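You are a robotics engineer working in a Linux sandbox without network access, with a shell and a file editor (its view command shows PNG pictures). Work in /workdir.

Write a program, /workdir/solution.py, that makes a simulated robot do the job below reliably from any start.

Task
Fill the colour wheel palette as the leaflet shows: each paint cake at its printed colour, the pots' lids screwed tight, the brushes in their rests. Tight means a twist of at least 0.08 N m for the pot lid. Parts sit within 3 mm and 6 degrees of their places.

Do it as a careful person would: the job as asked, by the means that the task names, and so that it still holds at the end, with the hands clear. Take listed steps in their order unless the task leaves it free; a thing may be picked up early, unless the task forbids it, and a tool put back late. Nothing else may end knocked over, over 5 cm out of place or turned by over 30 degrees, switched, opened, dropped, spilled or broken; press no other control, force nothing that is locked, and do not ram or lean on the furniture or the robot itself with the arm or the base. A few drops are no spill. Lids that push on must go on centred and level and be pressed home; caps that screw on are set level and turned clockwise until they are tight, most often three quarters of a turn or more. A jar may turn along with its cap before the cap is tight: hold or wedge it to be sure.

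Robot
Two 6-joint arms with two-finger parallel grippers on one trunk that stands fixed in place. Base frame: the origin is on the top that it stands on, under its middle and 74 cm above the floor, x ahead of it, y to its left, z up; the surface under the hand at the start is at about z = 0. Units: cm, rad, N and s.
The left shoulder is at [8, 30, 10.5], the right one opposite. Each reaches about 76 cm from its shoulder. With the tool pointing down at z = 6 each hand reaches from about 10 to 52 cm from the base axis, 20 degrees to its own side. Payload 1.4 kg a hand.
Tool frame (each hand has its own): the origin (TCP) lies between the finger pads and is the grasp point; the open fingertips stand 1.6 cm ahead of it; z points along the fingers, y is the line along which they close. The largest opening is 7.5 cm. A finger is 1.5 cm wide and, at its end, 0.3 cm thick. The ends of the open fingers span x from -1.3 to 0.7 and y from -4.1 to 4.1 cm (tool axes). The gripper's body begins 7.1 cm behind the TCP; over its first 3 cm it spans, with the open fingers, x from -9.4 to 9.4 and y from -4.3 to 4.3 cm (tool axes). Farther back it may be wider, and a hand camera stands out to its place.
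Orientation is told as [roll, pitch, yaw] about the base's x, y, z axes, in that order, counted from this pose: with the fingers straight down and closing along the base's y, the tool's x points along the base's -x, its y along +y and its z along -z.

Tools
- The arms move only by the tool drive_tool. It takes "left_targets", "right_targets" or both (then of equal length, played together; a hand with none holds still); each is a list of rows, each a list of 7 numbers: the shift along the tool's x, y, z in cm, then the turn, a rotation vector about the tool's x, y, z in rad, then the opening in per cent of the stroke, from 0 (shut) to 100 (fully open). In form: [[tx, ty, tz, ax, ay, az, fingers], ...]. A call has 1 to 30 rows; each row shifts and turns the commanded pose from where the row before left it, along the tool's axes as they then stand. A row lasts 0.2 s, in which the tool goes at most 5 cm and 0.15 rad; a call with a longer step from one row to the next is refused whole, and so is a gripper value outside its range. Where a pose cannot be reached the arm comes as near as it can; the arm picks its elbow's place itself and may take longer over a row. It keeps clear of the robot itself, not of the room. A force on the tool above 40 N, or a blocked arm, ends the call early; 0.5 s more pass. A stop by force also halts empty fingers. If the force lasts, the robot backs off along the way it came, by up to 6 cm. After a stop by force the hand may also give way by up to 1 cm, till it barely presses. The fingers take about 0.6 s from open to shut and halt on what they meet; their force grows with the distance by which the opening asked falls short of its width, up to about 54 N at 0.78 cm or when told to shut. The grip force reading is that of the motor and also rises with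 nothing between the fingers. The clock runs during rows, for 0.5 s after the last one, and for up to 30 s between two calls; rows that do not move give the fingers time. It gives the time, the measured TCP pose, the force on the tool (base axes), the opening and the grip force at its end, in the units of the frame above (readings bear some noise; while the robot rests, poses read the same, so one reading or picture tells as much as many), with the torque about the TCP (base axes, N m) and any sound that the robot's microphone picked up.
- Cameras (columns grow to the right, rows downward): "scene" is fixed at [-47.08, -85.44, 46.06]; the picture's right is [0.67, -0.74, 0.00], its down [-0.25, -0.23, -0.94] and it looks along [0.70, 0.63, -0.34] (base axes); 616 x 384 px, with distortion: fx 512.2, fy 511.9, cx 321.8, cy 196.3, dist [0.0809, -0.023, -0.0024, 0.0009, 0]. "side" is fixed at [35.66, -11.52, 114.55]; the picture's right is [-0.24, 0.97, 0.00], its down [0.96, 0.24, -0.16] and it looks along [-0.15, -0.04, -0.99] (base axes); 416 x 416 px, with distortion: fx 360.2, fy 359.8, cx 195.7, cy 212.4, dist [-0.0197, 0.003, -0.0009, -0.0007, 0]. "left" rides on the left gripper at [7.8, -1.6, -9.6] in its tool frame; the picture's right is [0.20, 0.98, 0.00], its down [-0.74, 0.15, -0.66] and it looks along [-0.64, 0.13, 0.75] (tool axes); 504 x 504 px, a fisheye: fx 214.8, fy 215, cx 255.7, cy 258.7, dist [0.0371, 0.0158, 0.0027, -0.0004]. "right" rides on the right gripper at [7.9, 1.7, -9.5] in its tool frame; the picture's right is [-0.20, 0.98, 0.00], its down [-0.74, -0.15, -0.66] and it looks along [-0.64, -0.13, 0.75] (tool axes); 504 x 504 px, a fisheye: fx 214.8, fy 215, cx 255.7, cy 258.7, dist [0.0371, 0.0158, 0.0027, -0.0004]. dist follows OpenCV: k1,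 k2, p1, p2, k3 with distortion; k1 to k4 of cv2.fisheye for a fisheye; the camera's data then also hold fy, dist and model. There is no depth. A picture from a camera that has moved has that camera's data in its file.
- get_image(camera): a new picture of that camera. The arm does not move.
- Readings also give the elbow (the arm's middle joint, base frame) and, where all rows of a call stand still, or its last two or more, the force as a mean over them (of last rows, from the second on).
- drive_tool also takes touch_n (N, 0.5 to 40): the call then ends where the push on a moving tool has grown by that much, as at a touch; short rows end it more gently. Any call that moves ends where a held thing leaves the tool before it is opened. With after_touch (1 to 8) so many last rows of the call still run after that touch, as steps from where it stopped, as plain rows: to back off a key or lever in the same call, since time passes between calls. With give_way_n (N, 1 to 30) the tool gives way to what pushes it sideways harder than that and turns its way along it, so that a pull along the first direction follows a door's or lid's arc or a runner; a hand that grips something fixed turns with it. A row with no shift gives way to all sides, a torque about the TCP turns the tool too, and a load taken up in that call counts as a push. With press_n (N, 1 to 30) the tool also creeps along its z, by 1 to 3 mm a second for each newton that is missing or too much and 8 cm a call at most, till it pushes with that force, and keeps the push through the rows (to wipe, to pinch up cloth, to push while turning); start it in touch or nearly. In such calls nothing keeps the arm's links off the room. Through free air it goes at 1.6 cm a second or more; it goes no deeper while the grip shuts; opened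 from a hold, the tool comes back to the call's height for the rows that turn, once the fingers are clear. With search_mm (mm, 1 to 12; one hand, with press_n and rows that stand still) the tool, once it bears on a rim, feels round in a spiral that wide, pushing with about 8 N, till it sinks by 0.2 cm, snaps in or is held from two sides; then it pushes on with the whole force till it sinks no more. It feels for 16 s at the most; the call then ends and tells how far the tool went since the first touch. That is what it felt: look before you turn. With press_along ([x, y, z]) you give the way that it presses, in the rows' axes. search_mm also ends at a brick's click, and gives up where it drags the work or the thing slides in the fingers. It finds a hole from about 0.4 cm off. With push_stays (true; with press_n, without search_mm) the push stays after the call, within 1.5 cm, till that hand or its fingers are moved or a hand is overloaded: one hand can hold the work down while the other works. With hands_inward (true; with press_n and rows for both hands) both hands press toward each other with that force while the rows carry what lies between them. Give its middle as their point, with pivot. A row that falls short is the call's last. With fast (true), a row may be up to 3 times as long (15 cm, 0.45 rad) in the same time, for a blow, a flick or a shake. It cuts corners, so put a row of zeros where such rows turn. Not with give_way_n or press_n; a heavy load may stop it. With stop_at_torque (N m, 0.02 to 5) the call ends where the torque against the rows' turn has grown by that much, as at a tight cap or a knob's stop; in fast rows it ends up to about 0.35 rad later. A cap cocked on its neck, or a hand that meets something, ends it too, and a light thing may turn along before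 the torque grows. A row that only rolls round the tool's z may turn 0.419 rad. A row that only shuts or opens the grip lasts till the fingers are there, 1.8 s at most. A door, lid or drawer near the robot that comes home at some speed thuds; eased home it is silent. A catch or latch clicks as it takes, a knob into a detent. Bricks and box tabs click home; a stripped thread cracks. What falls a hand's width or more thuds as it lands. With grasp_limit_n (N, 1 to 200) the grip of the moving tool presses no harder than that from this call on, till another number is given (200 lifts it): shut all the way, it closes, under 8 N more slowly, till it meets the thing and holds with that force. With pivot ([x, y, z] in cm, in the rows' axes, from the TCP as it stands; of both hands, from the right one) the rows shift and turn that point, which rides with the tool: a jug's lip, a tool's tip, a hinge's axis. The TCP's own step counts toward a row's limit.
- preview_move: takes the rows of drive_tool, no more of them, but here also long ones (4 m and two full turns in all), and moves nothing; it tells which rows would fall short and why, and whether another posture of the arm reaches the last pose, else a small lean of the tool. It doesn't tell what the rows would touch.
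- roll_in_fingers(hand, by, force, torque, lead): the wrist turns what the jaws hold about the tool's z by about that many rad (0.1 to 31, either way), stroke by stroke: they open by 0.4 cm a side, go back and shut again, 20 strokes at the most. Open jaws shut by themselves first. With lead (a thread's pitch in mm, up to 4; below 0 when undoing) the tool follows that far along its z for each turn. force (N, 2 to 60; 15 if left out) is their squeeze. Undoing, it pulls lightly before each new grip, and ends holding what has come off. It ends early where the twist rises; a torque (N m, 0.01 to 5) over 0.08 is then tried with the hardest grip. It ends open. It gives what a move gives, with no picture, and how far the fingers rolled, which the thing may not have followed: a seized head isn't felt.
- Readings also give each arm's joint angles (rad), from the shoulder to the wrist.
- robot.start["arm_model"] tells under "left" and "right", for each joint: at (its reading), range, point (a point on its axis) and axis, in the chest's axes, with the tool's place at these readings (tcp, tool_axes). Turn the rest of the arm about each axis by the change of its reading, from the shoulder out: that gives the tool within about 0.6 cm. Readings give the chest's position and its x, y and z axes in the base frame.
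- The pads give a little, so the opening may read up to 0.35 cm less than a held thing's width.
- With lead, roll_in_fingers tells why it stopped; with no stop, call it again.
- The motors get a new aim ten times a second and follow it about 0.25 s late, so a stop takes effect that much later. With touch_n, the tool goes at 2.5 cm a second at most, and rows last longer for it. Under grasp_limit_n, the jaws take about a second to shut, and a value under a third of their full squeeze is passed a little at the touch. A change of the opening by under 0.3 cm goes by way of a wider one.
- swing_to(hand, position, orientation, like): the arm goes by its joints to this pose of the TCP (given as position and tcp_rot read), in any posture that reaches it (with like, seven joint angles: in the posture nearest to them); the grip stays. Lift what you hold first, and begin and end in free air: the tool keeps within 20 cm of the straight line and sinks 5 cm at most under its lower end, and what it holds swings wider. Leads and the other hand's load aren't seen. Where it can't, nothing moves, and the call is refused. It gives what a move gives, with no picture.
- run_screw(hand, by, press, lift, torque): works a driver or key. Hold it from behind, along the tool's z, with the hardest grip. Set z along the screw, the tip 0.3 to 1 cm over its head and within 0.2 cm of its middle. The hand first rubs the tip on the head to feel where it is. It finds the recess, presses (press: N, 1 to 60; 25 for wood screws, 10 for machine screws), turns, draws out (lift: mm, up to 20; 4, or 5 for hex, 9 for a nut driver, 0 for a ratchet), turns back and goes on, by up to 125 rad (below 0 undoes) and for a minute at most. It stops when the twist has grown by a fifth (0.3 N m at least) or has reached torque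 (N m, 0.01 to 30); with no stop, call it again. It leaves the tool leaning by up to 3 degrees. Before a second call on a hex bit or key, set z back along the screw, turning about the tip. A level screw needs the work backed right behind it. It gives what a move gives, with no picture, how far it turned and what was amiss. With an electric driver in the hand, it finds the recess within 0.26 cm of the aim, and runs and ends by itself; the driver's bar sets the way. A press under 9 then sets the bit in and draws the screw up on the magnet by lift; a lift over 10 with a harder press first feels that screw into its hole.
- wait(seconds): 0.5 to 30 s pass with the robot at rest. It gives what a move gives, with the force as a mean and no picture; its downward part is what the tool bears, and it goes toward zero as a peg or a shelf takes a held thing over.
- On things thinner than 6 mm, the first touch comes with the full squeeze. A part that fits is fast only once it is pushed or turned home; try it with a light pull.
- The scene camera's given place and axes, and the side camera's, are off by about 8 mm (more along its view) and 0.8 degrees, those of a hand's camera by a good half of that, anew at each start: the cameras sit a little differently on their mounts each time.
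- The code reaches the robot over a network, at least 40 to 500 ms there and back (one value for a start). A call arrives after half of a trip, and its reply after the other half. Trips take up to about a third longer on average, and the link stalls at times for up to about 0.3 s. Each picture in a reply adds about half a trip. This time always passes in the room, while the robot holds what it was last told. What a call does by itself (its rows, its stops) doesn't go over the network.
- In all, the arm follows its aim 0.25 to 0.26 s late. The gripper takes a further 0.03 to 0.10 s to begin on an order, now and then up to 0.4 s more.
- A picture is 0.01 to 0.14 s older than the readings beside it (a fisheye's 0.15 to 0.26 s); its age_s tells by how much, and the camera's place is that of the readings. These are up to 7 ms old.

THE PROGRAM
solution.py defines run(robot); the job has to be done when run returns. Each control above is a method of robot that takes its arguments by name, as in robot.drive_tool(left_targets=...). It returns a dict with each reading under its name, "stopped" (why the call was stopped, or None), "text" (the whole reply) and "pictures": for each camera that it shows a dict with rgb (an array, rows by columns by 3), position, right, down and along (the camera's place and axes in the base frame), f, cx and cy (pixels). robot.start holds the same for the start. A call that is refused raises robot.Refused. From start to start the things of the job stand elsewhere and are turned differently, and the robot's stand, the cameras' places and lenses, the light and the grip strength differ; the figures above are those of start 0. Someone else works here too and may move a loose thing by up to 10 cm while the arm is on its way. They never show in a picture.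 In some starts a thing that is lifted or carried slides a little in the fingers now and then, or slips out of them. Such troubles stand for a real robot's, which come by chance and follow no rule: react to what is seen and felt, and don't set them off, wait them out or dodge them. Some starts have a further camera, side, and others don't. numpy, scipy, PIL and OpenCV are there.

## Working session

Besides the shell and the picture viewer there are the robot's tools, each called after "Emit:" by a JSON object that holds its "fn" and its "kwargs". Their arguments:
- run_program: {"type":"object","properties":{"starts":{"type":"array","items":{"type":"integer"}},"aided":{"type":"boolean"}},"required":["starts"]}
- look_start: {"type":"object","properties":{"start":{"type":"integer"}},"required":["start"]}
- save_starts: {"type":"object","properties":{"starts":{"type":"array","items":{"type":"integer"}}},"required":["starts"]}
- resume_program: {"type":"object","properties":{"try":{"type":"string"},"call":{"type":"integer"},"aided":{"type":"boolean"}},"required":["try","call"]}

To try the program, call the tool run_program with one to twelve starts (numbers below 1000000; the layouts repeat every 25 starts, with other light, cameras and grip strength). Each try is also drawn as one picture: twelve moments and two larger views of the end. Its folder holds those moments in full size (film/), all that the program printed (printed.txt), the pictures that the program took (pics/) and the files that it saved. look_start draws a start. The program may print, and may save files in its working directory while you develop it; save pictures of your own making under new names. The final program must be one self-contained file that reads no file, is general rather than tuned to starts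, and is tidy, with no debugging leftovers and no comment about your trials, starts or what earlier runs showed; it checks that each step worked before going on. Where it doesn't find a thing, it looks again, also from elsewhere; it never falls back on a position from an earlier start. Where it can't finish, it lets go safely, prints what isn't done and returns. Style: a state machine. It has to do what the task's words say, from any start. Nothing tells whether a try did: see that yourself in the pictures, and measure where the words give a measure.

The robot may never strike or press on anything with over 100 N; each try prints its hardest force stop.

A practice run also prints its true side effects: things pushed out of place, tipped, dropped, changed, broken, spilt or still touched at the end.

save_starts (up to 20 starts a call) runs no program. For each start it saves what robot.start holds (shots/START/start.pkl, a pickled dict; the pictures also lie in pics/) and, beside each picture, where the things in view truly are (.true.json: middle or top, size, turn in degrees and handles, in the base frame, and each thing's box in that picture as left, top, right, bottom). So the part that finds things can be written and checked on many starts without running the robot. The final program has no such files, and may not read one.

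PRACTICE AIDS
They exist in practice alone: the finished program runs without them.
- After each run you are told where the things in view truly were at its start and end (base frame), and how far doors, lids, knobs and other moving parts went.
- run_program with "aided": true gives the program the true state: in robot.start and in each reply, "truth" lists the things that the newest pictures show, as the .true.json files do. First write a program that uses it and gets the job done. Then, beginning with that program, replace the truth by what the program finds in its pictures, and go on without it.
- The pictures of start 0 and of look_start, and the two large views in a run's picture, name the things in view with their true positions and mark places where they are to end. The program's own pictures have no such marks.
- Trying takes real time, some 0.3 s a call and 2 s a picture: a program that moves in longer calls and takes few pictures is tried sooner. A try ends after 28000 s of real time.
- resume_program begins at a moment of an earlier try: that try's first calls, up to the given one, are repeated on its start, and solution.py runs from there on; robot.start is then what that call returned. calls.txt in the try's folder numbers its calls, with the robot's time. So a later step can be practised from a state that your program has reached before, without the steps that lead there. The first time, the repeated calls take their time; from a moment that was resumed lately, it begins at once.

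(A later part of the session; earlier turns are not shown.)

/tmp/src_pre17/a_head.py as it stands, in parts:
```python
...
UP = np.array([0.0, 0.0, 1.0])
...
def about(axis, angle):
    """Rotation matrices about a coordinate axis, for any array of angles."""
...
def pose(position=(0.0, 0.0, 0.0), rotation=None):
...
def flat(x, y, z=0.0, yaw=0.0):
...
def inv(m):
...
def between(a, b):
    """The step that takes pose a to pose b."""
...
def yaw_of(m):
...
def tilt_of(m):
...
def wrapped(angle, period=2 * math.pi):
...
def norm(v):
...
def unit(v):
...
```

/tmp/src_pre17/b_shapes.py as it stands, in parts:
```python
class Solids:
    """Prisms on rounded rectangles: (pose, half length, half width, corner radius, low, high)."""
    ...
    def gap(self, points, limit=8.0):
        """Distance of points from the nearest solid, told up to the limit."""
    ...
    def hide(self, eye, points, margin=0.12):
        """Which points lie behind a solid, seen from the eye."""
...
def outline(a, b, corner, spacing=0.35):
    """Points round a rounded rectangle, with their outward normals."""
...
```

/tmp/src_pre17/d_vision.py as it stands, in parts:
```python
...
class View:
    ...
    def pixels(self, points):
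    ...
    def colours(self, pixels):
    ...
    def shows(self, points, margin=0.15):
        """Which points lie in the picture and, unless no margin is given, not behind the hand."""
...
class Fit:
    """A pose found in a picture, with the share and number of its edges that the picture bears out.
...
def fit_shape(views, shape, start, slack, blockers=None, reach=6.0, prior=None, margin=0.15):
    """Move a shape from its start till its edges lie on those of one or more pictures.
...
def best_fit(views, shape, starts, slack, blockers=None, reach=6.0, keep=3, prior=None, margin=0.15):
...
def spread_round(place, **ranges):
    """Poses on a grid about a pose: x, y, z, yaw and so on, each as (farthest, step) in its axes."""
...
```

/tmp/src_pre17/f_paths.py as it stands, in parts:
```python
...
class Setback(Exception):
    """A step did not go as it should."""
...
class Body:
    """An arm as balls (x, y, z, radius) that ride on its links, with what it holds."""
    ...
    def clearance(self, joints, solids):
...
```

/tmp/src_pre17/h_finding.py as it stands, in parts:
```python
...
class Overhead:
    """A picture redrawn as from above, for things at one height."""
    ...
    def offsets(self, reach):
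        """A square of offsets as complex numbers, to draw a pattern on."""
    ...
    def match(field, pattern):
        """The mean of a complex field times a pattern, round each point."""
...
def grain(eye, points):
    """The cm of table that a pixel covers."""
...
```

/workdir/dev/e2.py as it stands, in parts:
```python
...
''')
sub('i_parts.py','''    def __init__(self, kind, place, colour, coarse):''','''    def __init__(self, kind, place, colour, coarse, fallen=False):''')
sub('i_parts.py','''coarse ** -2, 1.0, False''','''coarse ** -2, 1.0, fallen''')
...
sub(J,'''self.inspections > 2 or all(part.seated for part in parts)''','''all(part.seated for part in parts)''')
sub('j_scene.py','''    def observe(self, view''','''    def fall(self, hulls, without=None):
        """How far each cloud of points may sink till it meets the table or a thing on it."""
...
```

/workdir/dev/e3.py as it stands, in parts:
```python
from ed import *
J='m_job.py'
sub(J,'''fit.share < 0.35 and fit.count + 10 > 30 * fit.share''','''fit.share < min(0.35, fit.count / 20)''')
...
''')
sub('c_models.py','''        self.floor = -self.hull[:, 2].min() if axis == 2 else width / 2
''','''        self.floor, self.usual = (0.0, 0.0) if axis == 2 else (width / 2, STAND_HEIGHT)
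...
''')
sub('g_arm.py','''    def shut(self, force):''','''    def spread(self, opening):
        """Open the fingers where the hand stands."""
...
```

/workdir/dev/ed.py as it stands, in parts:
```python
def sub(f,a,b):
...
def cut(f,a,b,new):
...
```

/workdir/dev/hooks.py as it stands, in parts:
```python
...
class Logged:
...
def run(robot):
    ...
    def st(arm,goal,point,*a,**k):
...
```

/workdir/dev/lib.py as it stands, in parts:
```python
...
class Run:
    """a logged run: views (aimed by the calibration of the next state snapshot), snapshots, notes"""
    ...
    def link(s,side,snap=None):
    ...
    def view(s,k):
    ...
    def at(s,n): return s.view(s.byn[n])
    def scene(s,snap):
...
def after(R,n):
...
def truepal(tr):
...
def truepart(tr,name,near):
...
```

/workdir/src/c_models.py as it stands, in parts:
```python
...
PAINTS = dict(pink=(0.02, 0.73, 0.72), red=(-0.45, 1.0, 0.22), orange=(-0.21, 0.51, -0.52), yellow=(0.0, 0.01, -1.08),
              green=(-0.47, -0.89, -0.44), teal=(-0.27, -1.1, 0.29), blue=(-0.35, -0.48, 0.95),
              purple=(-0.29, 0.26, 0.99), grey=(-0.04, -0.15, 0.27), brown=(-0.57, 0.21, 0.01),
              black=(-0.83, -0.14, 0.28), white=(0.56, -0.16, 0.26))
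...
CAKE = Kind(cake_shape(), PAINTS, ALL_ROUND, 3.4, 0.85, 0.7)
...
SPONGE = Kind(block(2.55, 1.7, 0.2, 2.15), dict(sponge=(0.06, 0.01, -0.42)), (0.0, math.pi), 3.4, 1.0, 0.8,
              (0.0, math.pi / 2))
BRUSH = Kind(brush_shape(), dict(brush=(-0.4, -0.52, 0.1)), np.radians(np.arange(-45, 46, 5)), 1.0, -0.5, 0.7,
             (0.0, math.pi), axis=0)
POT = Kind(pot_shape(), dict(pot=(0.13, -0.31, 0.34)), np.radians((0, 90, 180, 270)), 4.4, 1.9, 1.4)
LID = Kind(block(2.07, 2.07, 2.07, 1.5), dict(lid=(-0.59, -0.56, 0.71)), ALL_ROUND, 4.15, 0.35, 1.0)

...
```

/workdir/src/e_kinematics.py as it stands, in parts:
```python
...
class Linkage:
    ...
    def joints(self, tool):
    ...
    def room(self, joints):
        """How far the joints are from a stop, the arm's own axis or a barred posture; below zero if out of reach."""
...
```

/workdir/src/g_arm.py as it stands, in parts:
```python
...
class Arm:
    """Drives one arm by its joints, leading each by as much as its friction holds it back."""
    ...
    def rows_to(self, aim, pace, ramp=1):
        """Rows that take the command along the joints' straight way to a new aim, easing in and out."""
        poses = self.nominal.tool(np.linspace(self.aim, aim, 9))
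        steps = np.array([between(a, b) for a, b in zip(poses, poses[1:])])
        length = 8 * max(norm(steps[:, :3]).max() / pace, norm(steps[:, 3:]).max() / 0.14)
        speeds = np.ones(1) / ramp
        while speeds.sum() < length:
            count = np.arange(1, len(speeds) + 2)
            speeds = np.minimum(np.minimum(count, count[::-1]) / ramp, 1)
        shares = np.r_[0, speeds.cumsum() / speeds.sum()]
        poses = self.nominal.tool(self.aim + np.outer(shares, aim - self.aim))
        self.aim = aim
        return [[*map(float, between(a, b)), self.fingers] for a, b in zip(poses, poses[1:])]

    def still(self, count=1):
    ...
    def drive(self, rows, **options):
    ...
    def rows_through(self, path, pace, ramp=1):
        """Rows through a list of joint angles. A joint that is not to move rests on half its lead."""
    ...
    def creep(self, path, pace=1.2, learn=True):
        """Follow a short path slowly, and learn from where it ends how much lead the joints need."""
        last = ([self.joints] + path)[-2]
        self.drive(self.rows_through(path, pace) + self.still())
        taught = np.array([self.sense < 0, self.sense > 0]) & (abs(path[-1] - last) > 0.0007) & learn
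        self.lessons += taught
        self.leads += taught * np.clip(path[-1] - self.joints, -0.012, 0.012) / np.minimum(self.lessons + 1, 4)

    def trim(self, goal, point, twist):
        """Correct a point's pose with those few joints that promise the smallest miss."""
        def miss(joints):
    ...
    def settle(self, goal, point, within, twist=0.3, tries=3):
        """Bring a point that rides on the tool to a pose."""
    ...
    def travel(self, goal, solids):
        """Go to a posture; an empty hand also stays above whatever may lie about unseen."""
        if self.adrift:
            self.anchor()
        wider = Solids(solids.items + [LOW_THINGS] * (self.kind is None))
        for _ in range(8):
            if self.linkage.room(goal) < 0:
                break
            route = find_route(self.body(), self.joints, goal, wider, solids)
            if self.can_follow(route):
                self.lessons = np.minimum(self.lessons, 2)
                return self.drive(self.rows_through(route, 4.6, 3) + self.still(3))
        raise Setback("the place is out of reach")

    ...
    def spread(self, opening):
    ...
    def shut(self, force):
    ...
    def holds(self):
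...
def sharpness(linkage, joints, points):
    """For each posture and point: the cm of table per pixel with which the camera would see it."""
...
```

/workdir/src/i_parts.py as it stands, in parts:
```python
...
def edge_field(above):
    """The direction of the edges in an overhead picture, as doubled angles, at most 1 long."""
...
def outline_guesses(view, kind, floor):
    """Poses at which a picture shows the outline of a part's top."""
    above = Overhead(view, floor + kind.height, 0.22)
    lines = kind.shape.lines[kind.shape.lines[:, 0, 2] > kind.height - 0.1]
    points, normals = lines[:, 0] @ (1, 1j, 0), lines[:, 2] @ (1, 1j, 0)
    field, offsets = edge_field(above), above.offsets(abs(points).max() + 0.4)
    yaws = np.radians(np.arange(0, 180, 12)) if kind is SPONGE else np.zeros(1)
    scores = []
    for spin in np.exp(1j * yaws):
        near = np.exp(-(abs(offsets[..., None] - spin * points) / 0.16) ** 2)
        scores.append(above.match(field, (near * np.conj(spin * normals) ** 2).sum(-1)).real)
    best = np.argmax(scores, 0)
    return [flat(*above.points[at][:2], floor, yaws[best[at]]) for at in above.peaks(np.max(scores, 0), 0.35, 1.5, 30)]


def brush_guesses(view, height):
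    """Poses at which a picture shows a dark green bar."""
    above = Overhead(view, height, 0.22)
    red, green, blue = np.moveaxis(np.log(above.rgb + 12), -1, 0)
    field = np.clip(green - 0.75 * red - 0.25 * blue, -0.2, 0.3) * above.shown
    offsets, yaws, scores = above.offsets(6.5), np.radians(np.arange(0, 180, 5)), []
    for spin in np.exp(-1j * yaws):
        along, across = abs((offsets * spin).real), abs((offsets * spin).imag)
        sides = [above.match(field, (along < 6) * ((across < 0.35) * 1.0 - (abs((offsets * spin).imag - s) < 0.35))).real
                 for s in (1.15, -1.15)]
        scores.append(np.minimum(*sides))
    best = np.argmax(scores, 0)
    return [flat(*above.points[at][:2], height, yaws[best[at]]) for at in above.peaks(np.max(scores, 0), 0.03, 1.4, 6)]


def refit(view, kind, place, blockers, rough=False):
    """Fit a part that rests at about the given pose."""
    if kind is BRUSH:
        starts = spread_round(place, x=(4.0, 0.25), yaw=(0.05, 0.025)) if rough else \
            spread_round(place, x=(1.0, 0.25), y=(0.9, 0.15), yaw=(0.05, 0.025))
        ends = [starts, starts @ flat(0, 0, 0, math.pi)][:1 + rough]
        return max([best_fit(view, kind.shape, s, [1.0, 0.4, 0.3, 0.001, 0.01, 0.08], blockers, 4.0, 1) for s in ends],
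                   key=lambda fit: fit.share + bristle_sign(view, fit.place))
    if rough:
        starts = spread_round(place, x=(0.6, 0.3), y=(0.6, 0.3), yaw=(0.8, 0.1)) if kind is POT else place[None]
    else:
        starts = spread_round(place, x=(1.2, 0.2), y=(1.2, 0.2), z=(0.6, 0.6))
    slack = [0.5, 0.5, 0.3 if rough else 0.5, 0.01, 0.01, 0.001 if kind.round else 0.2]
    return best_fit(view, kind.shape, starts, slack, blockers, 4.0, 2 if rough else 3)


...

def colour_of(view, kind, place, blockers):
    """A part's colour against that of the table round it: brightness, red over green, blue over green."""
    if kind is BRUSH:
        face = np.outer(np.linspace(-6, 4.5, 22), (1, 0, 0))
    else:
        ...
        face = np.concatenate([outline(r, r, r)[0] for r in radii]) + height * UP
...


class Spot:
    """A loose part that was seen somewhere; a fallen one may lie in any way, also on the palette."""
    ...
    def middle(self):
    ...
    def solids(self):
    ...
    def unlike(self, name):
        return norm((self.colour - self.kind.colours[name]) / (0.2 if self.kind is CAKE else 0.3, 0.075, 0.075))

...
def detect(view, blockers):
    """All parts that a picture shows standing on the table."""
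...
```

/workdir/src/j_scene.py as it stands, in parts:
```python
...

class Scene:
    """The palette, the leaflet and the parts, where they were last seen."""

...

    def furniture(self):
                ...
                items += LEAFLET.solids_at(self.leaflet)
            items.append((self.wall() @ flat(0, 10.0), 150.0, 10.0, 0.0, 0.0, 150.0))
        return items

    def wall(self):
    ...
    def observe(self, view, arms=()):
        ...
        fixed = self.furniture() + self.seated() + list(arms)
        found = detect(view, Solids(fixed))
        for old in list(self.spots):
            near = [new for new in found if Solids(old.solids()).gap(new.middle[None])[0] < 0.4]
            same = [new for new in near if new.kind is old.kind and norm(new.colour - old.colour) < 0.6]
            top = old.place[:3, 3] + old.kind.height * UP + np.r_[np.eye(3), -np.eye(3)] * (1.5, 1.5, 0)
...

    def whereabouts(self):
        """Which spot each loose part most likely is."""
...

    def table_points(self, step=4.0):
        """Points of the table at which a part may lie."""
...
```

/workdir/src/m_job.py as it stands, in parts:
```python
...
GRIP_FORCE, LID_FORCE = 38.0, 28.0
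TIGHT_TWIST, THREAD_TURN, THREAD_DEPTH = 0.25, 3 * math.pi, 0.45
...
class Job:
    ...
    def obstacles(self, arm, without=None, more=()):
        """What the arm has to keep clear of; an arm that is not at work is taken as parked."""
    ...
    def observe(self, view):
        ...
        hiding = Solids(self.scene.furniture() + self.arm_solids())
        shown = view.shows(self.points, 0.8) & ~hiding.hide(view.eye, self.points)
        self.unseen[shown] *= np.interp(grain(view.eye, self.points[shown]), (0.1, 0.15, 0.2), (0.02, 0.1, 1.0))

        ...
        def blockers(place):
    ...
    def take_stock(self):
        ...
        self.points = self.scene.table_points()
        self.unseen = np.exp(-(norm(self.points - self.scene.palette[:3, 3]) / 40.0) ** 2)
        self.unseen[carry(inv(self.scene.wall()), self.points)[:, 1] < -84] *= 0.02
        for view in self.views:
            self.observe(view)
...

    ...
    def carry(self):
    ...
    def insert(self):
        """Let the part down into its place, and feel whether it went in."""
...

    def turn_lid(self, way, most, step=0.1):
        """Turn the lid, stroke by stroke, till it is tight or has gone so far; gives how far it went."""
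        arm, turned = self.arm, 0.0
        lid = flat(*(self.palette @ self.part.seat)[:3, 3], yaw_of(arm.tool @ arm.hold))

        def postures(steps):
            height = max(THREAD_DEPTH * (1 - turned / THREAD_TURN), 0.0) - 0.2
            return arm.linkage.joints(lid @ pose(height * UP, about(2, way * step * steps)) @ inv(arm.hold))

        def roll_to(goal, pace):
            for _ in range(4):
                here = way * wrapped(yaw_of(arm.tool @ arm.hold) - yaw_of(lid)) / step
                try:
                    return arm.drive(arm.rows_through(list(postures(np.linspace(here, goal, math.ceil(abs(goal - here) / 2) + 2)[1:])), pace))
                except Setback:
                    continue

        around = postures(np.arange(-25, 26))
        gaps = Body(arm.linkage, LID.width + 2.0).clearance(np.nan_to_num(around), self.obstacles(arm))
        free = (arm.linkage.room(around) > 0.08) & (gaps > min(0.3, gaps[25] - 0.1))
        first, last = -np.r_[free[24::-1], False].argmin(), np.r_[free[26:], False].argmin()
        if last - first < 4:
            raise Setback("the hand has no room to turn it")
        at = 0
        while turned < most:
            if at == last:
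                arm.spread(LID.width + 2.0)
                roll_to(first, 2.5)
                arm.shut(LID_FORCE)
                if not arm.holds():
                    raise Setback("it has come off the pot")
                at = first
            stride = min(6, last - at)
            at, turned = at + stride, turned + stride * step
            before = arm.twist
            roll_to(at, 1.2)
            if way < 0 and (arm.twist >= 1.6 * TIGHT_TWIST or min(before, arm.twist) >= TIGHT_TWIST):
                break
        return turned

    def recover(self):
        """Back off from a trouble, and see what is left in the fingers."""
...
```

View /workdir/v/a.png

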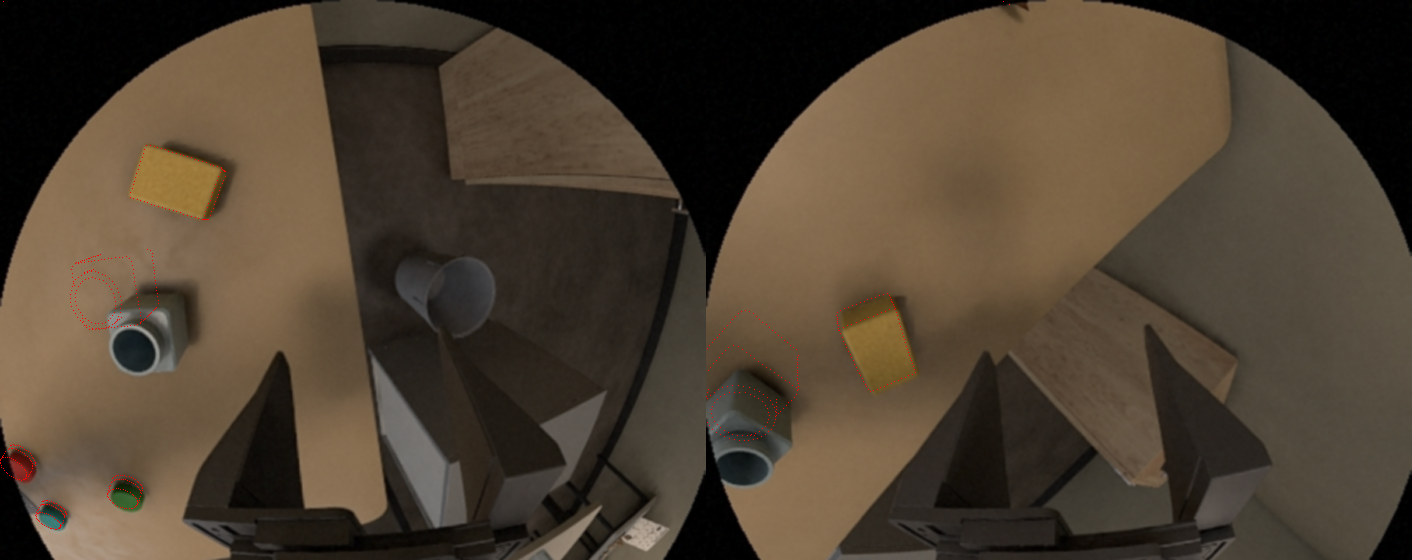

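```bash
cd /workdir/dev && python - <<'E'
from lib import *
R=Run('017_start116');v=R.at(97);sc=R.scene(after(R,120));W=sc.whereabouts()
for p,s in W.items():
    t=truepart(v.d['truth'],p.name,s.middle)
    if t and s.middle[1]<-30: print(p.name,s.middle[:2],t['centre'][:2])
G=outline_guesses(v,POT,0.);print([q[:2,3] for q in G])
f=best_fit(v,POT.shape,spread_round(flat(17,-71,0,-1.8),x=(4,.3),y=(4,.3),yaw=(.8,.1)),[2,2,2,.05,.05,.3]);print(f.share,f.place[:3,3],yaw_of(f.place),tilt_of(f.place))
v=R.at(61);f=best_fit(v,POT.shape,spread_round(flat(17,-71,0,-1.8),x=(4,.3),y=(4,.3),yaw=(.8,.1)),[2,2,2,.05,.05,.3]);print(f.share,f.place[:3,3],yaw_of(f.place),tilt_of(f.place))
print([(d['n'],t['centre']) for d in R.V for t in d['truth'] if t['name']=='water pot' and t['centre'][1]<-60][::6])
E
grep -n "palette\|find_\|calibrate" ../runs/017_start116/trace.txt | head -12 | cut -c1-100
```

```text
red [  8.412 -45.964] [10.8, -45.5]
green [  1.044 -56.576] [3.8, -56.3]
teal [ -0.045 -42.818] [2.4, -42.7]
pot [ 23.183 -47.227] [26.7, -46.0]
[]
0.9637591933537363 [ 15.919 -69.845   0.178] -1.8787765534988463 0.010377449213577814
0.9282407299972136 [ 15.983 -69.948   0.18 ] -1.8799603619238823 0.009418932700196031
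[(4, [19.6, -68.8, 2.5]), (26, [19.6, -68.8, 2.5]), (44, [19.6, -68.8, 2.5]), (64, [19.6, -68.8, 2.5]), (85, [19.6, -68.8, 2.5]), (106, [19.6, -68.8, 2.5]), (130, [19.6, -68.8, 2.5]), (156, [19.6, -68.8, 2.5]), (185, [19.6, -68.8, 2.5]), (207, [19.6, -68.8, 2.5]), (232, [19.6, -68.8, 2.5]), (262, [19.6, -68.8, 2.5]), (294, [19.6, -68.8, 2.5]), (320, [19.6, -68.8, 2.5]), (344, [19.6, -68.8, 2.5]), (367, [19.6, -68.8, 2.5]), (394, [19.6, -68.8, 2.5]), (423, [19.6, -68.8, 2.5]), (442, [19.6, -68.8, 2.5]), (460, [19.6, -68.8, 2.5]), (485, [19.6, -68.8, 2.5]), (516, [19.6, -68.8, 2.5]), (543, [19.6, -68.8, 2.5]), (594, [19.6, -68.8, 2.5])]
1:0 0 find_palette None right
2:4 4 calibrate None right
3:20 31 find_leaflet None right
4:20 31 calibrate None right
63:130 303    palette [ 0.103  0.106  0.217  0.001 -0.006  0.002] [-0.271 -0.013  1.134  0.004  0.02
66:134 307    palette [ 0.029 -0.007  0.214 -0.    -0.007 -0.   ] [-0.086 -0.01   0.837  0.005  0.01
69:138 311    palette [-0.088  0.086  0.243  0.    -0.007  0.001] [ 0.22  -0.105  1.281 -0.005  0.00
72:142 316    palette [-0.043  0.09   0.214 -0.002 -0.006  0.005] [ 0.185  0.023  0.784  0.007  0.00
75:146 320    palette [ 0.002 -0.116  0.157 -0.    -0.004 -0.004] [ 0.058  0.001  1.195  0.002  0.01
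79:150 325    palette [-0.306 -0.075 -0.358 -0.007  0.01  -0.   ] 
90:163 352    palette [ 0.216 -0.242  0.091  0.002  0.004  0.001] [ 0.319  0.318  1.499  0.003  0.01
93:167 356    palette [ 0.076  0.001  0.188  0.002  0.004 -0.003] [ 0.169  0.072  0.827  0.006  0.00
```

```bash
cd /workdir/dev && cat > t31.py <<'E'
from lib import *
for f in sorted(glob.glob('/workdir/runs/01[67]_*')):
    try: R=Run(f.split('/')[-1]);sn=next(s['snap'] for s in R.states if s['name']=='reach')
    except Exception: continue
    sc=R.scene(sn);tr=R.L[0][2]['truth'];P=truepal(tr);e=[]
    for p,s in sc.whereabouts().items():
        t=truepart(tr,p.name,s.middle)
        if t: e.append((norm(s.middle[:2]-t['centre'][:2]),s.middle[1]))
    e=np.array(e);U=[carry(inv(sc.palette),s.middle)[:2] for s in sc.spots if s.kind in(SPONGE,LID,BRUSH)]
    print(f[-3:],'pal',between(P,sc.palette)[[0,1,5]],'err R %.1f L %.1f'%(e[e[:,1]<-20,0].max(),e[e[:,1]>-20,0].max()),'j',sn['arms']['right']['errors'][:6],'far %.0f'%norm(np.array(U)).max())
E
python t31.py
```

```text
100 pal [ 0.372  0.306 -0.016] err R 0.5 L 8.6 j [-0.011  0.002  0.008 -0.014 -0.005 -0.013] far 45
101 pal [-0.177  0.952  0.007] err R 1.4 L 1.0 j [ 0.011  0.011 -0.018 -0.032  0.015 -0.006] far 47
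102 pal [-0.028  0.625  0.022] err R 1.3 L 0.5 j [ 0.008  0.012 -0.008 -0.023 -0.017 -0.005] far 50
103 pal [-0.276 -0.19   0.021] err R 0.3 L 1.4 j [ 0.021  0.001 -0.005  0.007  0.041  0.032] far 45
104 pal [-0.542 -0.612  0.019] err R 0.4 L 1.6 j [ 0.011  0.009 -0.004  0.017 -0.013  0.001] far 43
105 pal [ 0.088 -0.109  0.008] err R 10.1 L 0.7 j [ 0.007 -0.001 -0.011  0.014  0.013 -0.028] far 45
107 pal [ 0.861  0.372 -0.02 ] err R 9.9 L 1.5 j [-0.012  0.003 -0.004  0.001  0.026  0.011] far 49
108 pal [-0.389 -0.085  0.026] err R 7.3 L 1.5 j [ 0.017 -0.003  0.    -0.005 -0.004 -0.032] far 45
111 pal [ 0.524  0.413 -0.003] err R 1.0 L 0.9 j [ 0.005  0.009 -0.011 -0.024  0.001 -0.027] far 45
119 pal [-0.125 -0.397 -0.002] err R 60.6 L 0.8 j [-0.012 -0.001 -0.002  0.023 -0.047  0.031] far 40
120 pal [-0.689  1.342 -0.02 ] err R 2.7 L 0.8 j [-0.026 -0.003  0.022  0.067 -0.016  0.045] far 51
112 pal [ 0.494  0.055 -0.023] err R 0.9 L 1.0 j [-0.012 -0.008  0.008  0.003  0.034  0.034] far 44
114 pal [-0.297 -0.413  0.016] err R 0.2 L 1.5 j [ 0.014  0.005 -0.009  0.011 -0.007 -0.033] far 40
116 pal [ 1.393 -1.685 -0.029] err R 3.7 L 2.1 j [-0.033  0.008  0.034  0.05   0.005 -0.064] far 50
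117 pal [-0.004 -0.119  0.004] err R 0.9 L 0.6 j [-0.005  0.007  0.006 -0.005 -0.007 -0.004] far 47
118 pal [-0.325  0.239  0.009] err R 0.6 L 0.9 j [ 0.003 -0.002 -0.001 -0.018 -0.027  0.006] far 43
121 pal [ 0.462 -0.319 -0.012] err R 1.1 L 0.6 j [-0.003  0.018  0.007  0.006  0.029 -0.029] far 53
123 pal [ 0.209 -0.638 -0.011] err R 1.6 L 0.6 j [-0.014  0.015  0.001  0.038 -0.018  0.032] far 39
131 pal [-0.144 -0.673  0.018] err R 0.5 L 1.8 j [ 0.011  0.001  0.009  0.011 -0.002  0.021] far 70
```

```bash
cd /workdir/dev && cat > t32.py <<'E'
from lib import *
from multiprocessing import Pool
import lib
def one(f):
    try: R=Run(f.split('/')[-1]);st=next(s for s in R.states if s['name']=='reach')
    except Exception: return []
    sc=R.scene(st['snap']);out=[];B=Solids(sc.furniture())
    if '116' in f: sc.spots.append(Spot(POT,flat(15.95,-69.9,0,-1.88),np.zeros(3),.1))
    for k,d in enumerate(R.V):
        if d['n']>st['n']: break
        v=R.view(k);S=detect(v,B)
        for s in sc.spots:
            pts=carry(s.place,s.kind.hull);O=Solids(sc.furniture()+[i for o in sc.spots if o is not s for i in o.solids()])
            top=s.place[:3,3]+s.kind.height*UP
            if s.kind is BRUSH or not v.shows(np.r_[pts,[top]],.4).all() or O.hide(v.eye,pts,.2).any() or grain(v.eye,s.middle)>.15: continue
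            ok=any(n.kind is s.kind and norm(n.middle-s.middle)<1.8 for n in S);why=''
            if not ok:
                G=[q for q in outline_guesses(v,s.kind,0.) if norm(q[:2,3]-s.middle[:2])<1.8]
                why='noguess'
                for q in G[:1]:
                    c=colour_of(v,s.kind,q,B);ft=refit(v,s.kind,q,B,True)
                    why='nocolour' if c is None else 'u%.1f s%.2f n%d'%(min(map(Spot(s.kind,q,c,.1).unlike,s.kind.colours)),ft.share,ft.count)
            out.append((f[-3:],d['n'],min(s.kind.colours,key=s.unlike),grain(v.eye,s.middle),ok,why))
    return out
if __name__=='__main__':
    O=sum(Pool(2).map(one,sorted(glob.glob('/workdir/runs/01[67]_*'))),[])
    for name in list(PAINTS)+['dish','sponge','pot','lid']:
        o=[x for x in O if x[2]==name];print(name,sum(x[4] for x in o),'/',len(o),' | '.join('%s:%d %s'%(x[0],x[1],x[5]) for x in o if not x[4])[:260])
E
time python t32.py
```

```text
pink 27 / 27 
red 27 / 27 
orange 45 / 45 
yellow 25 / 26 100:45 noguess
green 25 / 25 
teal 28 / 28 
blue 37 / 37 
purple 26 / 26 
grey 27 / 27 
brown 30 / 30 
black 19 / 20 120:113 noguess
white 48 / 48 
dish 23 / 24 102:43 u0.6 s0.53 n75
sponge 22 / 22 
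pot 36 / 42 103:66 noguess | 108:72 noguess | 108:75 noguess | 108:106 u1.2 s0.77 n144 | 120:113 noguess | 116:97 noguess
lid 26 / 43 103:63 u4.4 s0.94 n64 | 104:55 u3.7 s0.97 n67 | 104:95 u5.7 s0.99 n67 | 105:66 u3.7 s0.90 n56 | 105:101 u4.1 s0.93 n64 | 107:63 u4.9 s0.99 n69 | 108:72 u3.8 s1.00 n62 | 108:78 u4.6 s0.99 n68 | 119:60 u4.0 s0.94 n67 | 120:113 u6.5 s0.95 n59 | 116:52 u5.9 s0.94 
real	7m10.590s
user	13m2.350s
sys	0m2.832s
```

```bash
cd /workdir/dev && cat > t33.py <<'E'
from lib import *
from multiprocessing import Pool
import lib
def one(f):
    try: R=Run(f.split('/')[-1]);st=next(s for s in R.states if s['name']=='reach')
    except Exception: return []
    sc=R.scene(st['snap']);out=[];B=Solids(sc.furniture())
    if '116' in f: sc.spots.append(Spot(POT,flat(15.95,-69.9,0,-1.88),np.zeros(3),.1))
    for k,d in enumerate(R.V):
        if d['n']>st['n']: break
        K=R.link(d['side'])
        S=[s for s in sc.spots if s.kind in(LID,POT) and sharpness(K,d['joints'][None],carry(s.place,s.kind.hull[::3])).max()<.15]
        if not S: continue
        v=R.view(k)
        for s in S:
            if s.kind is LID:
                c=colour_of(v,LID,s.place,B)
                if c is not None: out.append(('lid',*c))
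            else:
                ab=Overhead(v,POT.height,.22);fl=edge_field(ab);r=[]
                for sel in (lambda l:l[:,0,2]>4.9,lambda l:(l[:,0,2]>4.9)&(norm(l[:,0,:2])<1.5)):
                    lines=POT.shape.lines[sel(POT.shape.lines)];p,n=lines[:,0]@(1,1j,0),unit(lines[:,2])@(1,1j,0);of=ab.offsets(2.2)
                    sco=ab.match(fl,(np.exp(-(abs(of[...,None]-p)/.16)**2)*np.conj(n)**2).sum(-1)).real
                    m=(norm(ab.points[...,:2]-s.middle[:2])<1.8)&ab.shown;r.append(sco[m].max() if m.any() else 9)
                out.append(('pot',*r,0))
    return out
if __name__=='__main__':
    O=sum(Pool(2).map(one,sorted(glob.glob('/workdir/runs/01[67]_*'))),[])
    L=np.array([o[1:] for o in O if o[0]=='lid']);print(L[np.argsort(L[:,0])][::3].round(2).tolist());print(L.mean(0),np.linalg.eigh(np.cov(L.T)))
    P=np.array([o[1:3] for o in O if o[0]=='pot']);print(np.sort(P,0)[:10].T)
E
time python t33.py
```

```text
[[-0.6800000071525574, -0.5299999713897705, 0.7099999785423279], [-0.550000011920929, -0.41999998688697815, 0.6200000047683716], [-0.5099999904632568, -0.3700000047683716, 0.5699999928474426], [-0.47999998927116394, -0.5, 0.6800000071525574], [-0.41999998688697815, -0.38999998569488525, 0.6100000143051147], [-0.4099999964237213, -0.33000001311302185, 0.5299999713897705], [-0.38999998569488525, -0.3400000035762787, 0.5600000023841858], [-0.3499999940395355, -0.3700000047683716, 0.5799999833106995], [-0.33000001311302185, -0.38999998569488525, 0.6000000238418579], [-0.3100000023841858, -0.2800000011920929, 0.49000000953674316], [-0.25999999046325684, -0.3400000035762787, 0.550000011920929], [-0.05999999865889549, -0.20999999344348907, 0.4000000059604645]]
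[-0.393 -0.375  0.579] EighResult(eigenvalues=array([0.   , 0.002, 0.032]), eigenvectors=array([[ 0.017, -0.651, -0.759],
       [ 0.64 ,  0.59 , -0.492],
       [ 0.768, -0.477,  0.427]]))
[[0.066 0.375 0.399 0.406 0.41  0.411 0.418 0.418 0.418 0.419]
 [0.094 0.602 0.616 0.617 0.618 0.621 0.635 0.641 0.642 0.642]]
real	0m3.446s
user	0m5.853s
sys	0m0.219s
```

```bash
cd /workdir/dev && python - <<'E'
from lib import *
A=[]
for f in sorted(glob.glob('/workdir/runs/017_*')):
    try: R=Run(f.split('/')[-1])
    except Exception: continue
    A+=[d['leads']-np.array([-Arm.FRICTION,Arm.FRICTION]) for d in R.notes if d['n']<640]
A=np.array(A);print(np.percentile(A,[.5,99.5],axis=0).reshape(4,6))
E
grep -h -A1 ' dropped ' ../runs/017_start1*/trace.txt | grep -v '^--' | sed 's/^[0-9]* [0-9]* *//' | tr '\n' ' ' | sed 's/dropped/\n/g' | cut -c1-70 | tr -s ' ' | tr '\n' ';'
```

```text
[[-0.017 -0.015 -0.018 -0.012 -0.004 -0.016]
 [-0.006 -0.009 -0.012 -0.004 -0.002 -0.005]
 [ 0.003  0.005  0.006  0.008  0.002  0.009]
 [ 0.01   0.01   0.01   0.011  0.008  0.011]]
; red [ 36.459 -21.081 1. ] lies [32.6, -22.1, 2.1] 0 ; yellow [ 42.832 -14.456 1. ] lies [39.4, -7.3, 2.8] 0 ; teal [35.912 -7.37 1. ] lies [14.1, -17.1, 0.9] 180 ; purple [ 28.484 -14.254 1. ] lies [29.0, -13.0, 2.1] 0 ; brown [ 27.021 -22.555 1. ] lies [27.4, -22.2, 3.0] 91 ; white [44.995 -5.583 1. ] lies [45.0, -4.2, 2.1] 0 ; dish [31.169 -7.348 1. ] lies [38.5, 1.9, 1.0] 0 ; sponge [ 27.896 -30.829 1. ] choose_part sponge right ; pot [ 35.018 -30.905 1. ] choose_part pot right ; lid [ 43.74 -31.37 1. ] choose_part lid right ; pink [ 25.653 -21.391 1. ] lies [33.4, -1.4, 0.9] 180 ; orange [ 33.963 -24.202 1. ] lies [35.8, -23.0, 2.1] 0 ; green [ 29.847 -47.063 1. ] lies [35.0, -60.5, 0.9] 180 ; blue [ 24.781 -10.468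 1. ] lies [21.6, -0.1, 0.9] 0 ; grey [21.275 -8.56 1. ] lies [21.7, -9.3, 2.1] 0 ; black [ 41.873 -18.865 1. ] lies [40.8, -1.6, 0.9] 180 ; dish [ 30.322 -18.345 1. ] lies [35.0, -14.9, 3.5] 13 ; sponge [ 21.495 -36.405 1. ] choose_part sponge right ; brush [ 16.217 -18.74 1. ] choose_part brush right ; lid [ 36.05 -34.688 1. ] choose_part lid right ; red [ 30.698 -24.19 1. ] lies [28.4, -31.9, 2.5] 17 ; yellow [ 41.598 -15.344 1. ] lies [49.8, -4.7, 2.0] 125 ; teal [ 24.476 -14.411 1. ] lies [32.8, -24.9, 2.1] 0 ; purple [ 25.372 -12.607 1. ] lies [31.5, 3.6, 1.8] 91 ; brown [ 35.086 -20.95 1. ] lies [48.9, -17.1, 0.9] 0 ; white [43.547 -6.076 1. ] lies [43.2, -5.3, 2.1] 0 ; dish [ 34.393 -14.86 1. ] lies [33.0, -10.5, 3.5] 15 ; sponge [ 26.957 -32.042 1. ] choose_part sponge right ; brush [ 22.228 -17.016 1. ] choose_part brush right ; pot [ 34.099 -32.41 1. ] choose_part pot right ; lid [ 42.095 -32.358 1. ] choose_part lid right ; red [ 34.171 -27.756 1. ] lies [30.1, -39.7, 0.9] 180 ; yellow [ 41.712 -14.114 1. ] lies [43.5, -13.0, 2.1] 180 ; teal [35.075 -6.652 1. ] lies [19.1, -16.3, 1.8] 143 ; purple [ 27.878 -13.188 1. ] lies [29.0, -13.1, 2.1] 0 ; brown [ 25.988 -22.095 1. ] lies [17.3, -28.0, 1.8] 91 ; white [43.438 -5.318 1. ] lies [43.7, -3.1, 2.8] 0 ; dish [36.276 -4.551 1. ] lies [39.4, 0.6, 1.7] 16 ; sponge [ 29.975 -30.314 1. ] choose_part sponge right ; brush [ 22.539 -15.259 1. ] choose_part brush right ; pot [ 34.765 -30.597 1. ] choose_part pot right ; lid [ 41.344 -33.391 1. ] choose_part lid right ;
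```

```bash
cd /workdir && cp -r src /tmp/src_pre18 && python - <<'E'
import sys;sys.path.insert(0,'dev')
from ed import *
# lid colour, pot guesses
sub('c_models.py','dict(lid=(-0.59, -0.56, 0.71))','dict(lid=(-0.42, -0.39, 0.59))')
sub('i_parts.py','''        return norm((self.colour - self.kind.colours[name]) / (0.2 if self.kind is CAKE else 0.3, 0.075, 0.075))''',
'''        hue = 0.11 if self.kind is LID else 0.075
        return norm((self.colour - self.kind.colours[name]) / (0.2 if self.kind is CAKE else 0.3, hue, hue))''')
sub('i_parts.py','''    points, normals = lines[:, 0] @ (1, 1j, 0), lines[:, 2] @ (1, 1j, 0)
''','''    if kind is POT:
        lines = lines[norm(lines[:, 0, :2]) < 1.5]
    points, normals = lines[:, 0] @ (1, 1j, 0), lines[:, 2] @ (1, 1j, 0)
''')
# work zone
sub('j_scene.py','''            items.append((self.wall() @ flat(0, 10.0), 150.0, 10.0, 0.0, 0.0, 150.0))
''','''            items.append((self.wall() @ flat(0, 10.0), 150.0, 10.0, 0.0, 0.0, 150.0))
            items += [(self.palette @ flat(side * (WORK_REACH + 25.0), 0), 20.0, 150.0, 0.0, 0.0, 30.0) for side in (1, -1)]
''')
sub('j_scene.py','''class Scene:
''','''WORK_REACH = 61.0


class Scene:
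''')
sub('j_scene.py','''        found = detect(view, Solids(fixed))
''','''        found = [spot for spot in detect(view, Solids(fixed)) if self.within(spot.middle)]
''')
cut('j_scene.py','    def table_points(self',None,'''    def within(self, points):
        """Which points belong to the work place; what lies beyond it is not to be gone near."""
        return (norm(points - self.palette[:3, 3]) < WORK_REACH) & (carry(inv(self.wall()), points)[..., 1] < 0)

    def table_points(self, step=4.0):
        """Points of the table at which a part may lie."""
        points = np.stack(np.meshgrid(np.arange(-24, 86, step), np.arange(-100, 60, step), [1.0]), -1).reshape(-1, 3)
        return points[self.within(points) & (Solids(self.furniture()).gap(points) > 0.6)]
''')
sub('m_job.py','''        shown = view.shows(self.points, 0.8) & ~hiding.hide(view.eye, self.points)
        self.unseen[shown] *= np.interp(grain(view.eye, self.points[shown]), (0.1, 0.15, 0.2), (0.02, 0.1, 1.0))''',
'''        around = self.points[:, None] + outline(3.0, 3.0, 3.0, 2.5)[0] + 2 * UP
        shown = view.shows(around, 0.4).all(1) & ~hiding.hide(view.eye, self.points)
        self.unseen[shown] *= np.interp(grain(view.eye, self.points[shown]), (0.1, 0.15, 0.2), (0.06, 0.15, 1.0))''')
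sub('m_job.py','''        self.unseen = np.exp(-(norm(self.points - self.scene.palette[:3, 3]) / 40.0) ** 2)
        self.unseen[carry(inv(self.scene.wall()), self.points)[:, 1] < -84] *= 0.02
''','''        self.unseen = np.exp(-(norm(self.points - self.scene.palette[:3, 3]) / 45.0) ** 2)
        self.unseen[carry(inv(self.scene.wall()), self.points)[:, 1] < -80] *= 0.02
''')
# leads, carrying pace
sub('g_arm.py','''        self.leads += taught * np.clip(path[-1] - self.joints, -0.012, 0.012) / np.minimum(self.lessons + 1, 4)
''','''        self.leads += taught * np.clip(path[-1] - self.joints, -0.012, 0.012) / np.minimum(self.lessons + 1, 4)
        ways = np.array([[-1], [1]])
        self.leads = ways * (self.FRICTION + np.clip(ways * self.leads - self.FRICTION, -0.009, 0.016))
''')
sub('g_arm.py','''        length = 8 * max(norm(steps[:, :3]).max() / pace, norm(steps[:, 3:]).max() / 0.14)''',
'''        length = 8 * max(norm(steps[:, :3]).max() / pace, norm(steps[:, 3:]).max() / 0.14)''')
sub('g_arm.py','''self.rows_through(route, 4.6, 3) + self.still(3))''','''self.rows_through(route, 4.6 if self.kind is None else 1.8, 3) + self.still(3))''')
cut('m_job.py','    def turn_lid(self','    def recover(self)','''    def turn_lid(self, way, most, step=0.1):
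        """Turn the lid, stroke by stroke, till it is tight or has gone so far; gives how far it went."""
        arm, turned = self.arm, 0.0
        lid = flat(*(self.palette @ self.part.seat)[:3, 3], yaw_of(arm.tool @ arm.hold))

        def lid_at(steps, above):
            height = max(THREAD_DEPTH * (1 - turned / THREAD_TURN), 0.0) + above
            return lid @ pose(height * UP, about(2, way * step * steps))

        def postures(steps, above=-0.2):
            return arm.linkage.joints(lid_at(steps, above) @ inv(arm.hold))

        def roll_to(goal, pace, above=-0.2):
            for _ in range(4):
                here = way * wrapped(yaw_of(arm.tool @ arm.hold) - yaw_of(lid)) / step
                path = postures(np.linspace(here, goal, math.ceil(abs(goal - here) / 2) + 2)[1:], above)
                try:
                    return arm.drive(arm.rows_through(list(path), pace))
                except Setback:
                    continue

        def take_anew(steps):
            for _ in range(3):
                arm.spread(LID.width + 2.0)
                arm.hold = arm.hold @ flat(0, 0, (inv(arm.hold) @ Arm.TIPS)[2, 3] - LID.tips - 0.05)
                roll_to(steps, 2.5, 0.5)
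                roll_to(steps, 1.2, -0.1)
                arm.settle(lid_at(steps, -0.1), arm.hold, 0.35)
                arm.shut(LID_FORCE)
                if arm.holds():
                    return
            raise Setback("it has come off the pot")

        around = postures(np.arange(-25, 26))
        gaps = Body(arm.linkage, LID.width + 2.0).clearance(np.nan_to_num(around), self.obstacles(arm))
        free = (arm.linkage.room(around) > 0.08) & (gaps > min(0.3, gaps[25] - 0.1))
        first, last = -np.r_[free[24::-1], False].argmin(), np.r_[free[26:], False].argmin()
        if last - first < 4:
            raise Setback("the hand has no room to turn it")
        at = 0
        while turned < most:
            if at == last:
                take_anew(first)
                at = first
            stride = min(6, last - at)
            at, turned = at + stride, turned + stride * step
            before = arm.twist
            roll_to(at, 1.2)
            if way < 0 and (arm.twist >= 1.6 * TIGHT_TWIST or min(before, arm.twist) >= TIGHT_TWIST):
                break
        return turned

''')
E
cd dev; cat > t34.py <<'E'
from lib import *
# colour profiles along brushes
ims=[]
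for r,n in (('112',54),('112',338),('116',433),('118',57),('118',366),('131',49)):
    R=Run('017_start'+r);v=R.at(n);sc=R.scene(after(R,60));import lib;lib.outline_guesses=lambda *a:[]
    s=[s for s in detect(v,Solids(sc.furniture())) if s.kind is BRUSH][-1];xs=np.arange(-12,12.1,1.)
    across=unit(np.cross(s.place[:3,0],v.eye-s.place[:3,3]));L=carry(s.place,np.outer(xs,(1,0,0)))+np.array([0,.2,-.2,.95,-.95])[:,None,None]*across
    c=np.log(v.colours(v.pixels(L))+12);d=c[:3].mean(0)-c[3:]
    f=lambda a:' '.join('%3d'%round(100*x) if k else '  .' for x,k in zip(a,v.shows(L).all(0)))
    print(r,n);print(f((d@(-.75,1,-.25)).min(0)));print(f(norm(d).min(0)))
E
python t34.py
```

```text
112 54
  .   .   0  16  35  31  26  27  31  30  29  30  33  36  40  40  45  42   3   4 -15 -13   0   0   1
  .   .   4  85 134  41  38  32  63  58  38  33  32  36  39  39 103  56  23  17 101  94   4   1   2
112 338
  .   .   .   .   .   .  33   .   .   .   .   .  55  52  52  49  46  41  32  27  21   0   0   0   0
  .   .   .   .   .   .  76   .   .   .   .   .  62  56  54  55  48  48  62  65  60   2   4   3   3
116 433
  .   .   .   .   .   .   .   .   .   .   .  49  50  49  47  45  46  44   3   6 -17 -11   0   1   0
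  .   .   .   .   .   .   .   .   .   .   .  57  59  55  56  54  50  56  19  22  60  75   1   3   2
118 57
  .   .   .   .   .   .  22  25  24  23  27  31  35  41  41  43  41  38   7   4 -18  -5  -2   1   0
  .   .   .   .   .   .  66  62  58  74  49  48  38  39  44  46  68  54  31  47  37  57   1   2   7
118 366
  .   .   .   .   .   .  19  17  12  15  18  16  20  20  16   4  14  17  19  15  -1  -1   .   .   .
  .   .   .   .   .   .  49  76  92  93 105 102 108 140 144 143  34  37  55  64   3   4   .   .   .
131 49
  .   .   .  10  34  27  22  26  28  30  37  39  44  45  42  42  46  40   4   3  -8  -9   0   .   .
  .   .   .  57 108  75  36  45  50  32  41  46  53  52  50  49  55  48 111 103  40  54   2   .   .
```

```bash
cd /workdir && python - <<'E'
import sys;sys.path.insert(0,'dev')
from ed import *
cut('i_parts.py','def refit(view','def colour_of(','''def along_brush(view, place, blockers, farthest):
    """Slide a brush along its axis, either way round, till its green handle and bare ferrule suit the picture.

    Gives the best pose and its score for each way round.
    """
    xs = np.arange(-18, 18.01, 0.2)
    across = unit(np.cross(place[:3, 0], view.eye - place[:3, 3]))
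    lines = carry(place, np.outer(xs, (1, 0, 0))) + np.array([0, 0.2, -0.2, 0.95, -0.95])[:, None, None] * across
    shown = view.shows(lines, 0.05).all(0) & ~blockers.hide(view.eye, lines[0])
    colours = np.log(view.colours(view.pixels(lines)) + 12)
    apart = colours[:3].mean(0) - colours[3:]
    green = np.clip(((apart @ (-0.75, 1, -0.25)).min(0) - 0.11) / 0.06, -1, 1) * shown
    stands_out = np.clip((norm(apart).min(0) - 0.12) / 0.06, -1, 1) * shown
    shifts, found = np.arange(-farthest, farthest + 0.01, 0.1), []
    for way in (1, -1):
        x = way * (xs - shifts[:, None])
        handle, head = (x > -8.9) & (x < 5.2), (x >= 5.2) & (x < 8.8)
        scores = 0.2 * (2.0 * handle @ green + head @ stands_out) - 0.3 * abs(shifts) / farthest
        found.append((scores.max(), place @ flat(shifts[scores.argmax()], 0, 0, (1 - way) * math.pi / 2)))
    return found


def fit_brush(view, place, blockers, rough):
    """Fit a brush; one that is seen for the first time has to show which end is which."""
    starts = spread_round(place, y=(0.3 if rough else 0.9, 0.15), yaw=(0.05, 0.025))
    axis = best_fit(view, BRUSH.shape, starts, [0.01, 0.4, 0.3, 0.001, 0.01, 0.08], blockers, 4.0, 1).place
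    ways = along_brush(view, axis, blockers, 7.0 if rough else 2.0)
    if rough:
        ways.sort(key=lambda way: -way[0])
        if ways[0][0] < max(12.0, ways[1][0] + 2.0):
            return Fit(place)
    return fit_shape(view, BRUSH.shape, ways[0][1], [0.1, 0.4, 0.3, 0.001, 0.01, 0.08], blockers, 3.0)


def refit(view, kind, place, blockers, rough=False):
    """Fit a part that rests at about the given pose."""
    if kind is BRUSH:
        return fit_brush(view, place, blockers, rough)
    if rough:
        starts = spread_round(place, x=(0.6, 0.3), y=(0.6, 0.3), yaw=(0.8, 0.1)) if kind is POT else place[None]
    else:
        starts = spread_round(place, x=(1.2, 0.2), y=(1.2, 0.2), z=(0.6, 0.6))
    slack = [0.5, 0.5, 0.3 if rough else 0.5, 0.01, 0.01, 0.001 if kind.round else 0.2]
    return best_fit(view, kind.shape, starts, slack, blockers, 4.0, 2 if rough else 3)


''')
sub('i_parts.py','''    above = Overhead(view, height, 0.22)
    red,''','''    above = Overhead(view, height, 0.18)
    red,''')
sub('j_scene.py','''            near = [new for new in found if Solids(old.solids()).gap(new.middle[None])[0] < 0.4]
''','''            gaps = {new: Solids(old.solids()).gap(new.middle[None])[0] - 0.9 * (new.kind is BRUSH) for new in found}
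            near = [new for new in sorted(found, key=gaps.get) if gaps[new] < 0.4]
''')
E
cd dev; cat > t30.py <<'E'
from lib import *
from multiprocessing import Pool
import lib
lib.outline_guesses=lambda *a:[]
def dets(run):
    try: R=Run(run);sc=R.scene(after(R,60))
    except Exception: return
    out=[]
    for k,d in enumerate(R.V):
        st=d['state']
        if st['name'] not in('find_palette','calibrate','find_leaflet','search','reach') or st['snap']['parts'][14]['seated']: continue
        if d['side']=='left' and st['name']!='search' or st['name']=='reach' and st['snap']['part']<13: continue
        v=R.view(k)
        for s in detect(v,Solids(sc.furniture())): out.append((*s.middle[:2],yaw_of(s.place),s.coarse,d['n']))
    A=np.array(out)
    if not len(A): print(run[-3:],'none');return
    y=np.median(A[:,2]);L=(A[:,:2]-np.median(A[:,:2],0))@about(2,y)[:2,:2]
    print(run[-3:],'yaw %.2f'%y,' '.join('%.1f,%.1f%s'%(*l,'' if abs(wrapped(a[2]-y))<.2 else '!%d'%a[4]) for l,a in zip(L,A))[:230],flush=True)
if __name__=='__main__': Pool(2).map(dets,[f.split('/')[-1] for f in sorted(glob.glob('/workdir/runs/01[67]_*'))],1)
E
time python t30.py
```

```text
100 yaw -1.74 0.1,-1.4 0.1,2.0 0.3,-1.7 0.7,1.5 0.2,-1.3 0.2,2.1 -0.4,-1.6 -0.5,2.0
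101 yaw -1.72 -0.2,-0.3 -0.2,3.0 0.1,2.8 0.2,-0.7 -0.1,0.0 -0.4,-0.1
102 yaw -0.80 -0.5,2.8 -0.1,-0.3 0.0,-0.0 0.2,3.3 -0.3,-0.3 -0.3,3.0 -0.1,-0.6
103 yaw -1.31 0.0,0.0 0.2,-0.1 0.2,3.1 0.7,-0.6 0.4,2.8
104 yaw -1.81 0.7,0.2 0.6,-3.2 0.5,-2.6 0.7,1.3 0.5,0.1 0.5,-3.1!95 -0.1,0.6
105 yaw -1.54 -0.0,-0.1 -0.3,0.0 -0.3,3.3 -0.2,3.0 0.0,-0.9 0.3,2.9 0.2,-0.5
106 none
107 yaw -1.71 0.1,-1.4 0.1,1.9 0.1,-1.8 -0.1,1.5 0.3,1.4 -0.1,-1.6
108 yaw -1.59 -0.0,-1.6 0.1,1.8 -0.0,-1.9 -0.0,1.4 0.6,-1.4 0.9,2.0 -0.2,-1.7 -0.0,1.6
119 yaw -1.54 0.0,-0.2 0.3,2.8 0.3,-0.7 0.0,0.0 0.0,3.3 -0.0,3.2 -0.1,-0.1
111 yaw -0.87 0.8,2.2 0.2,-1.5 -0.1,-1.5 -0.3,1.6
112 yaw -1.38 -0.0,-2.0 0.1,1.2 -0.0,2.1 -0.0,-1.4 0.3,2.2 0.2,-1.4 -0.0,-1.3 0.0,2.1 0.2,1.9 0.2,-1.5 -0.1,-1.2 -0.1,2.3
120 yaw -1.45 -0.1,-1.5 -0.1,1.8 0.0,-1.8 0.1,1.5 0.1,1.6 0.1,-1.7
114 yaw -1.41 0.0,0.3 -0.2,0.0 -0.2,-3.2
117 yaw -1.15 0.1,1.7 -0.1,-1.7
118 yaw -1.25 -0.2,1.7 0.2,-1.7
116 yaw -1.30 -0.1,0.3 -0.2,-3.3 -0.2,0.1 -0.7,-3.0 -0.1,0.1 -0.2,-3.4 0.0,0.2 0.5,0.2 0.7,-3.2 0.7,0.2 -0.3,0.0 -0.7,-3.0 0.0,0.1 -0.0,-3.3 -0.3,0.4 -0.8,-2.9 -0.2,0.5
121 yaw -1.60 0.1,-1.4 0.2,1.4 -0.1,-2.2 -0.2,1.8
131 yaw -1.67 -0.0,-0.4 -0.2,3.1 0.0,-0.3 0.2,3.3 -0.0,-0.1 -1.5,-0.0
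123 yaw -1.58 0.1,0.3 0.2,-3.2 0.2,0.0 0.0,0.0 -0.1,-3.5 -0.2,-3.2 -0.1,0.2
real	3m15.019s
user	6m22.631s
sys	0m1.737s
```

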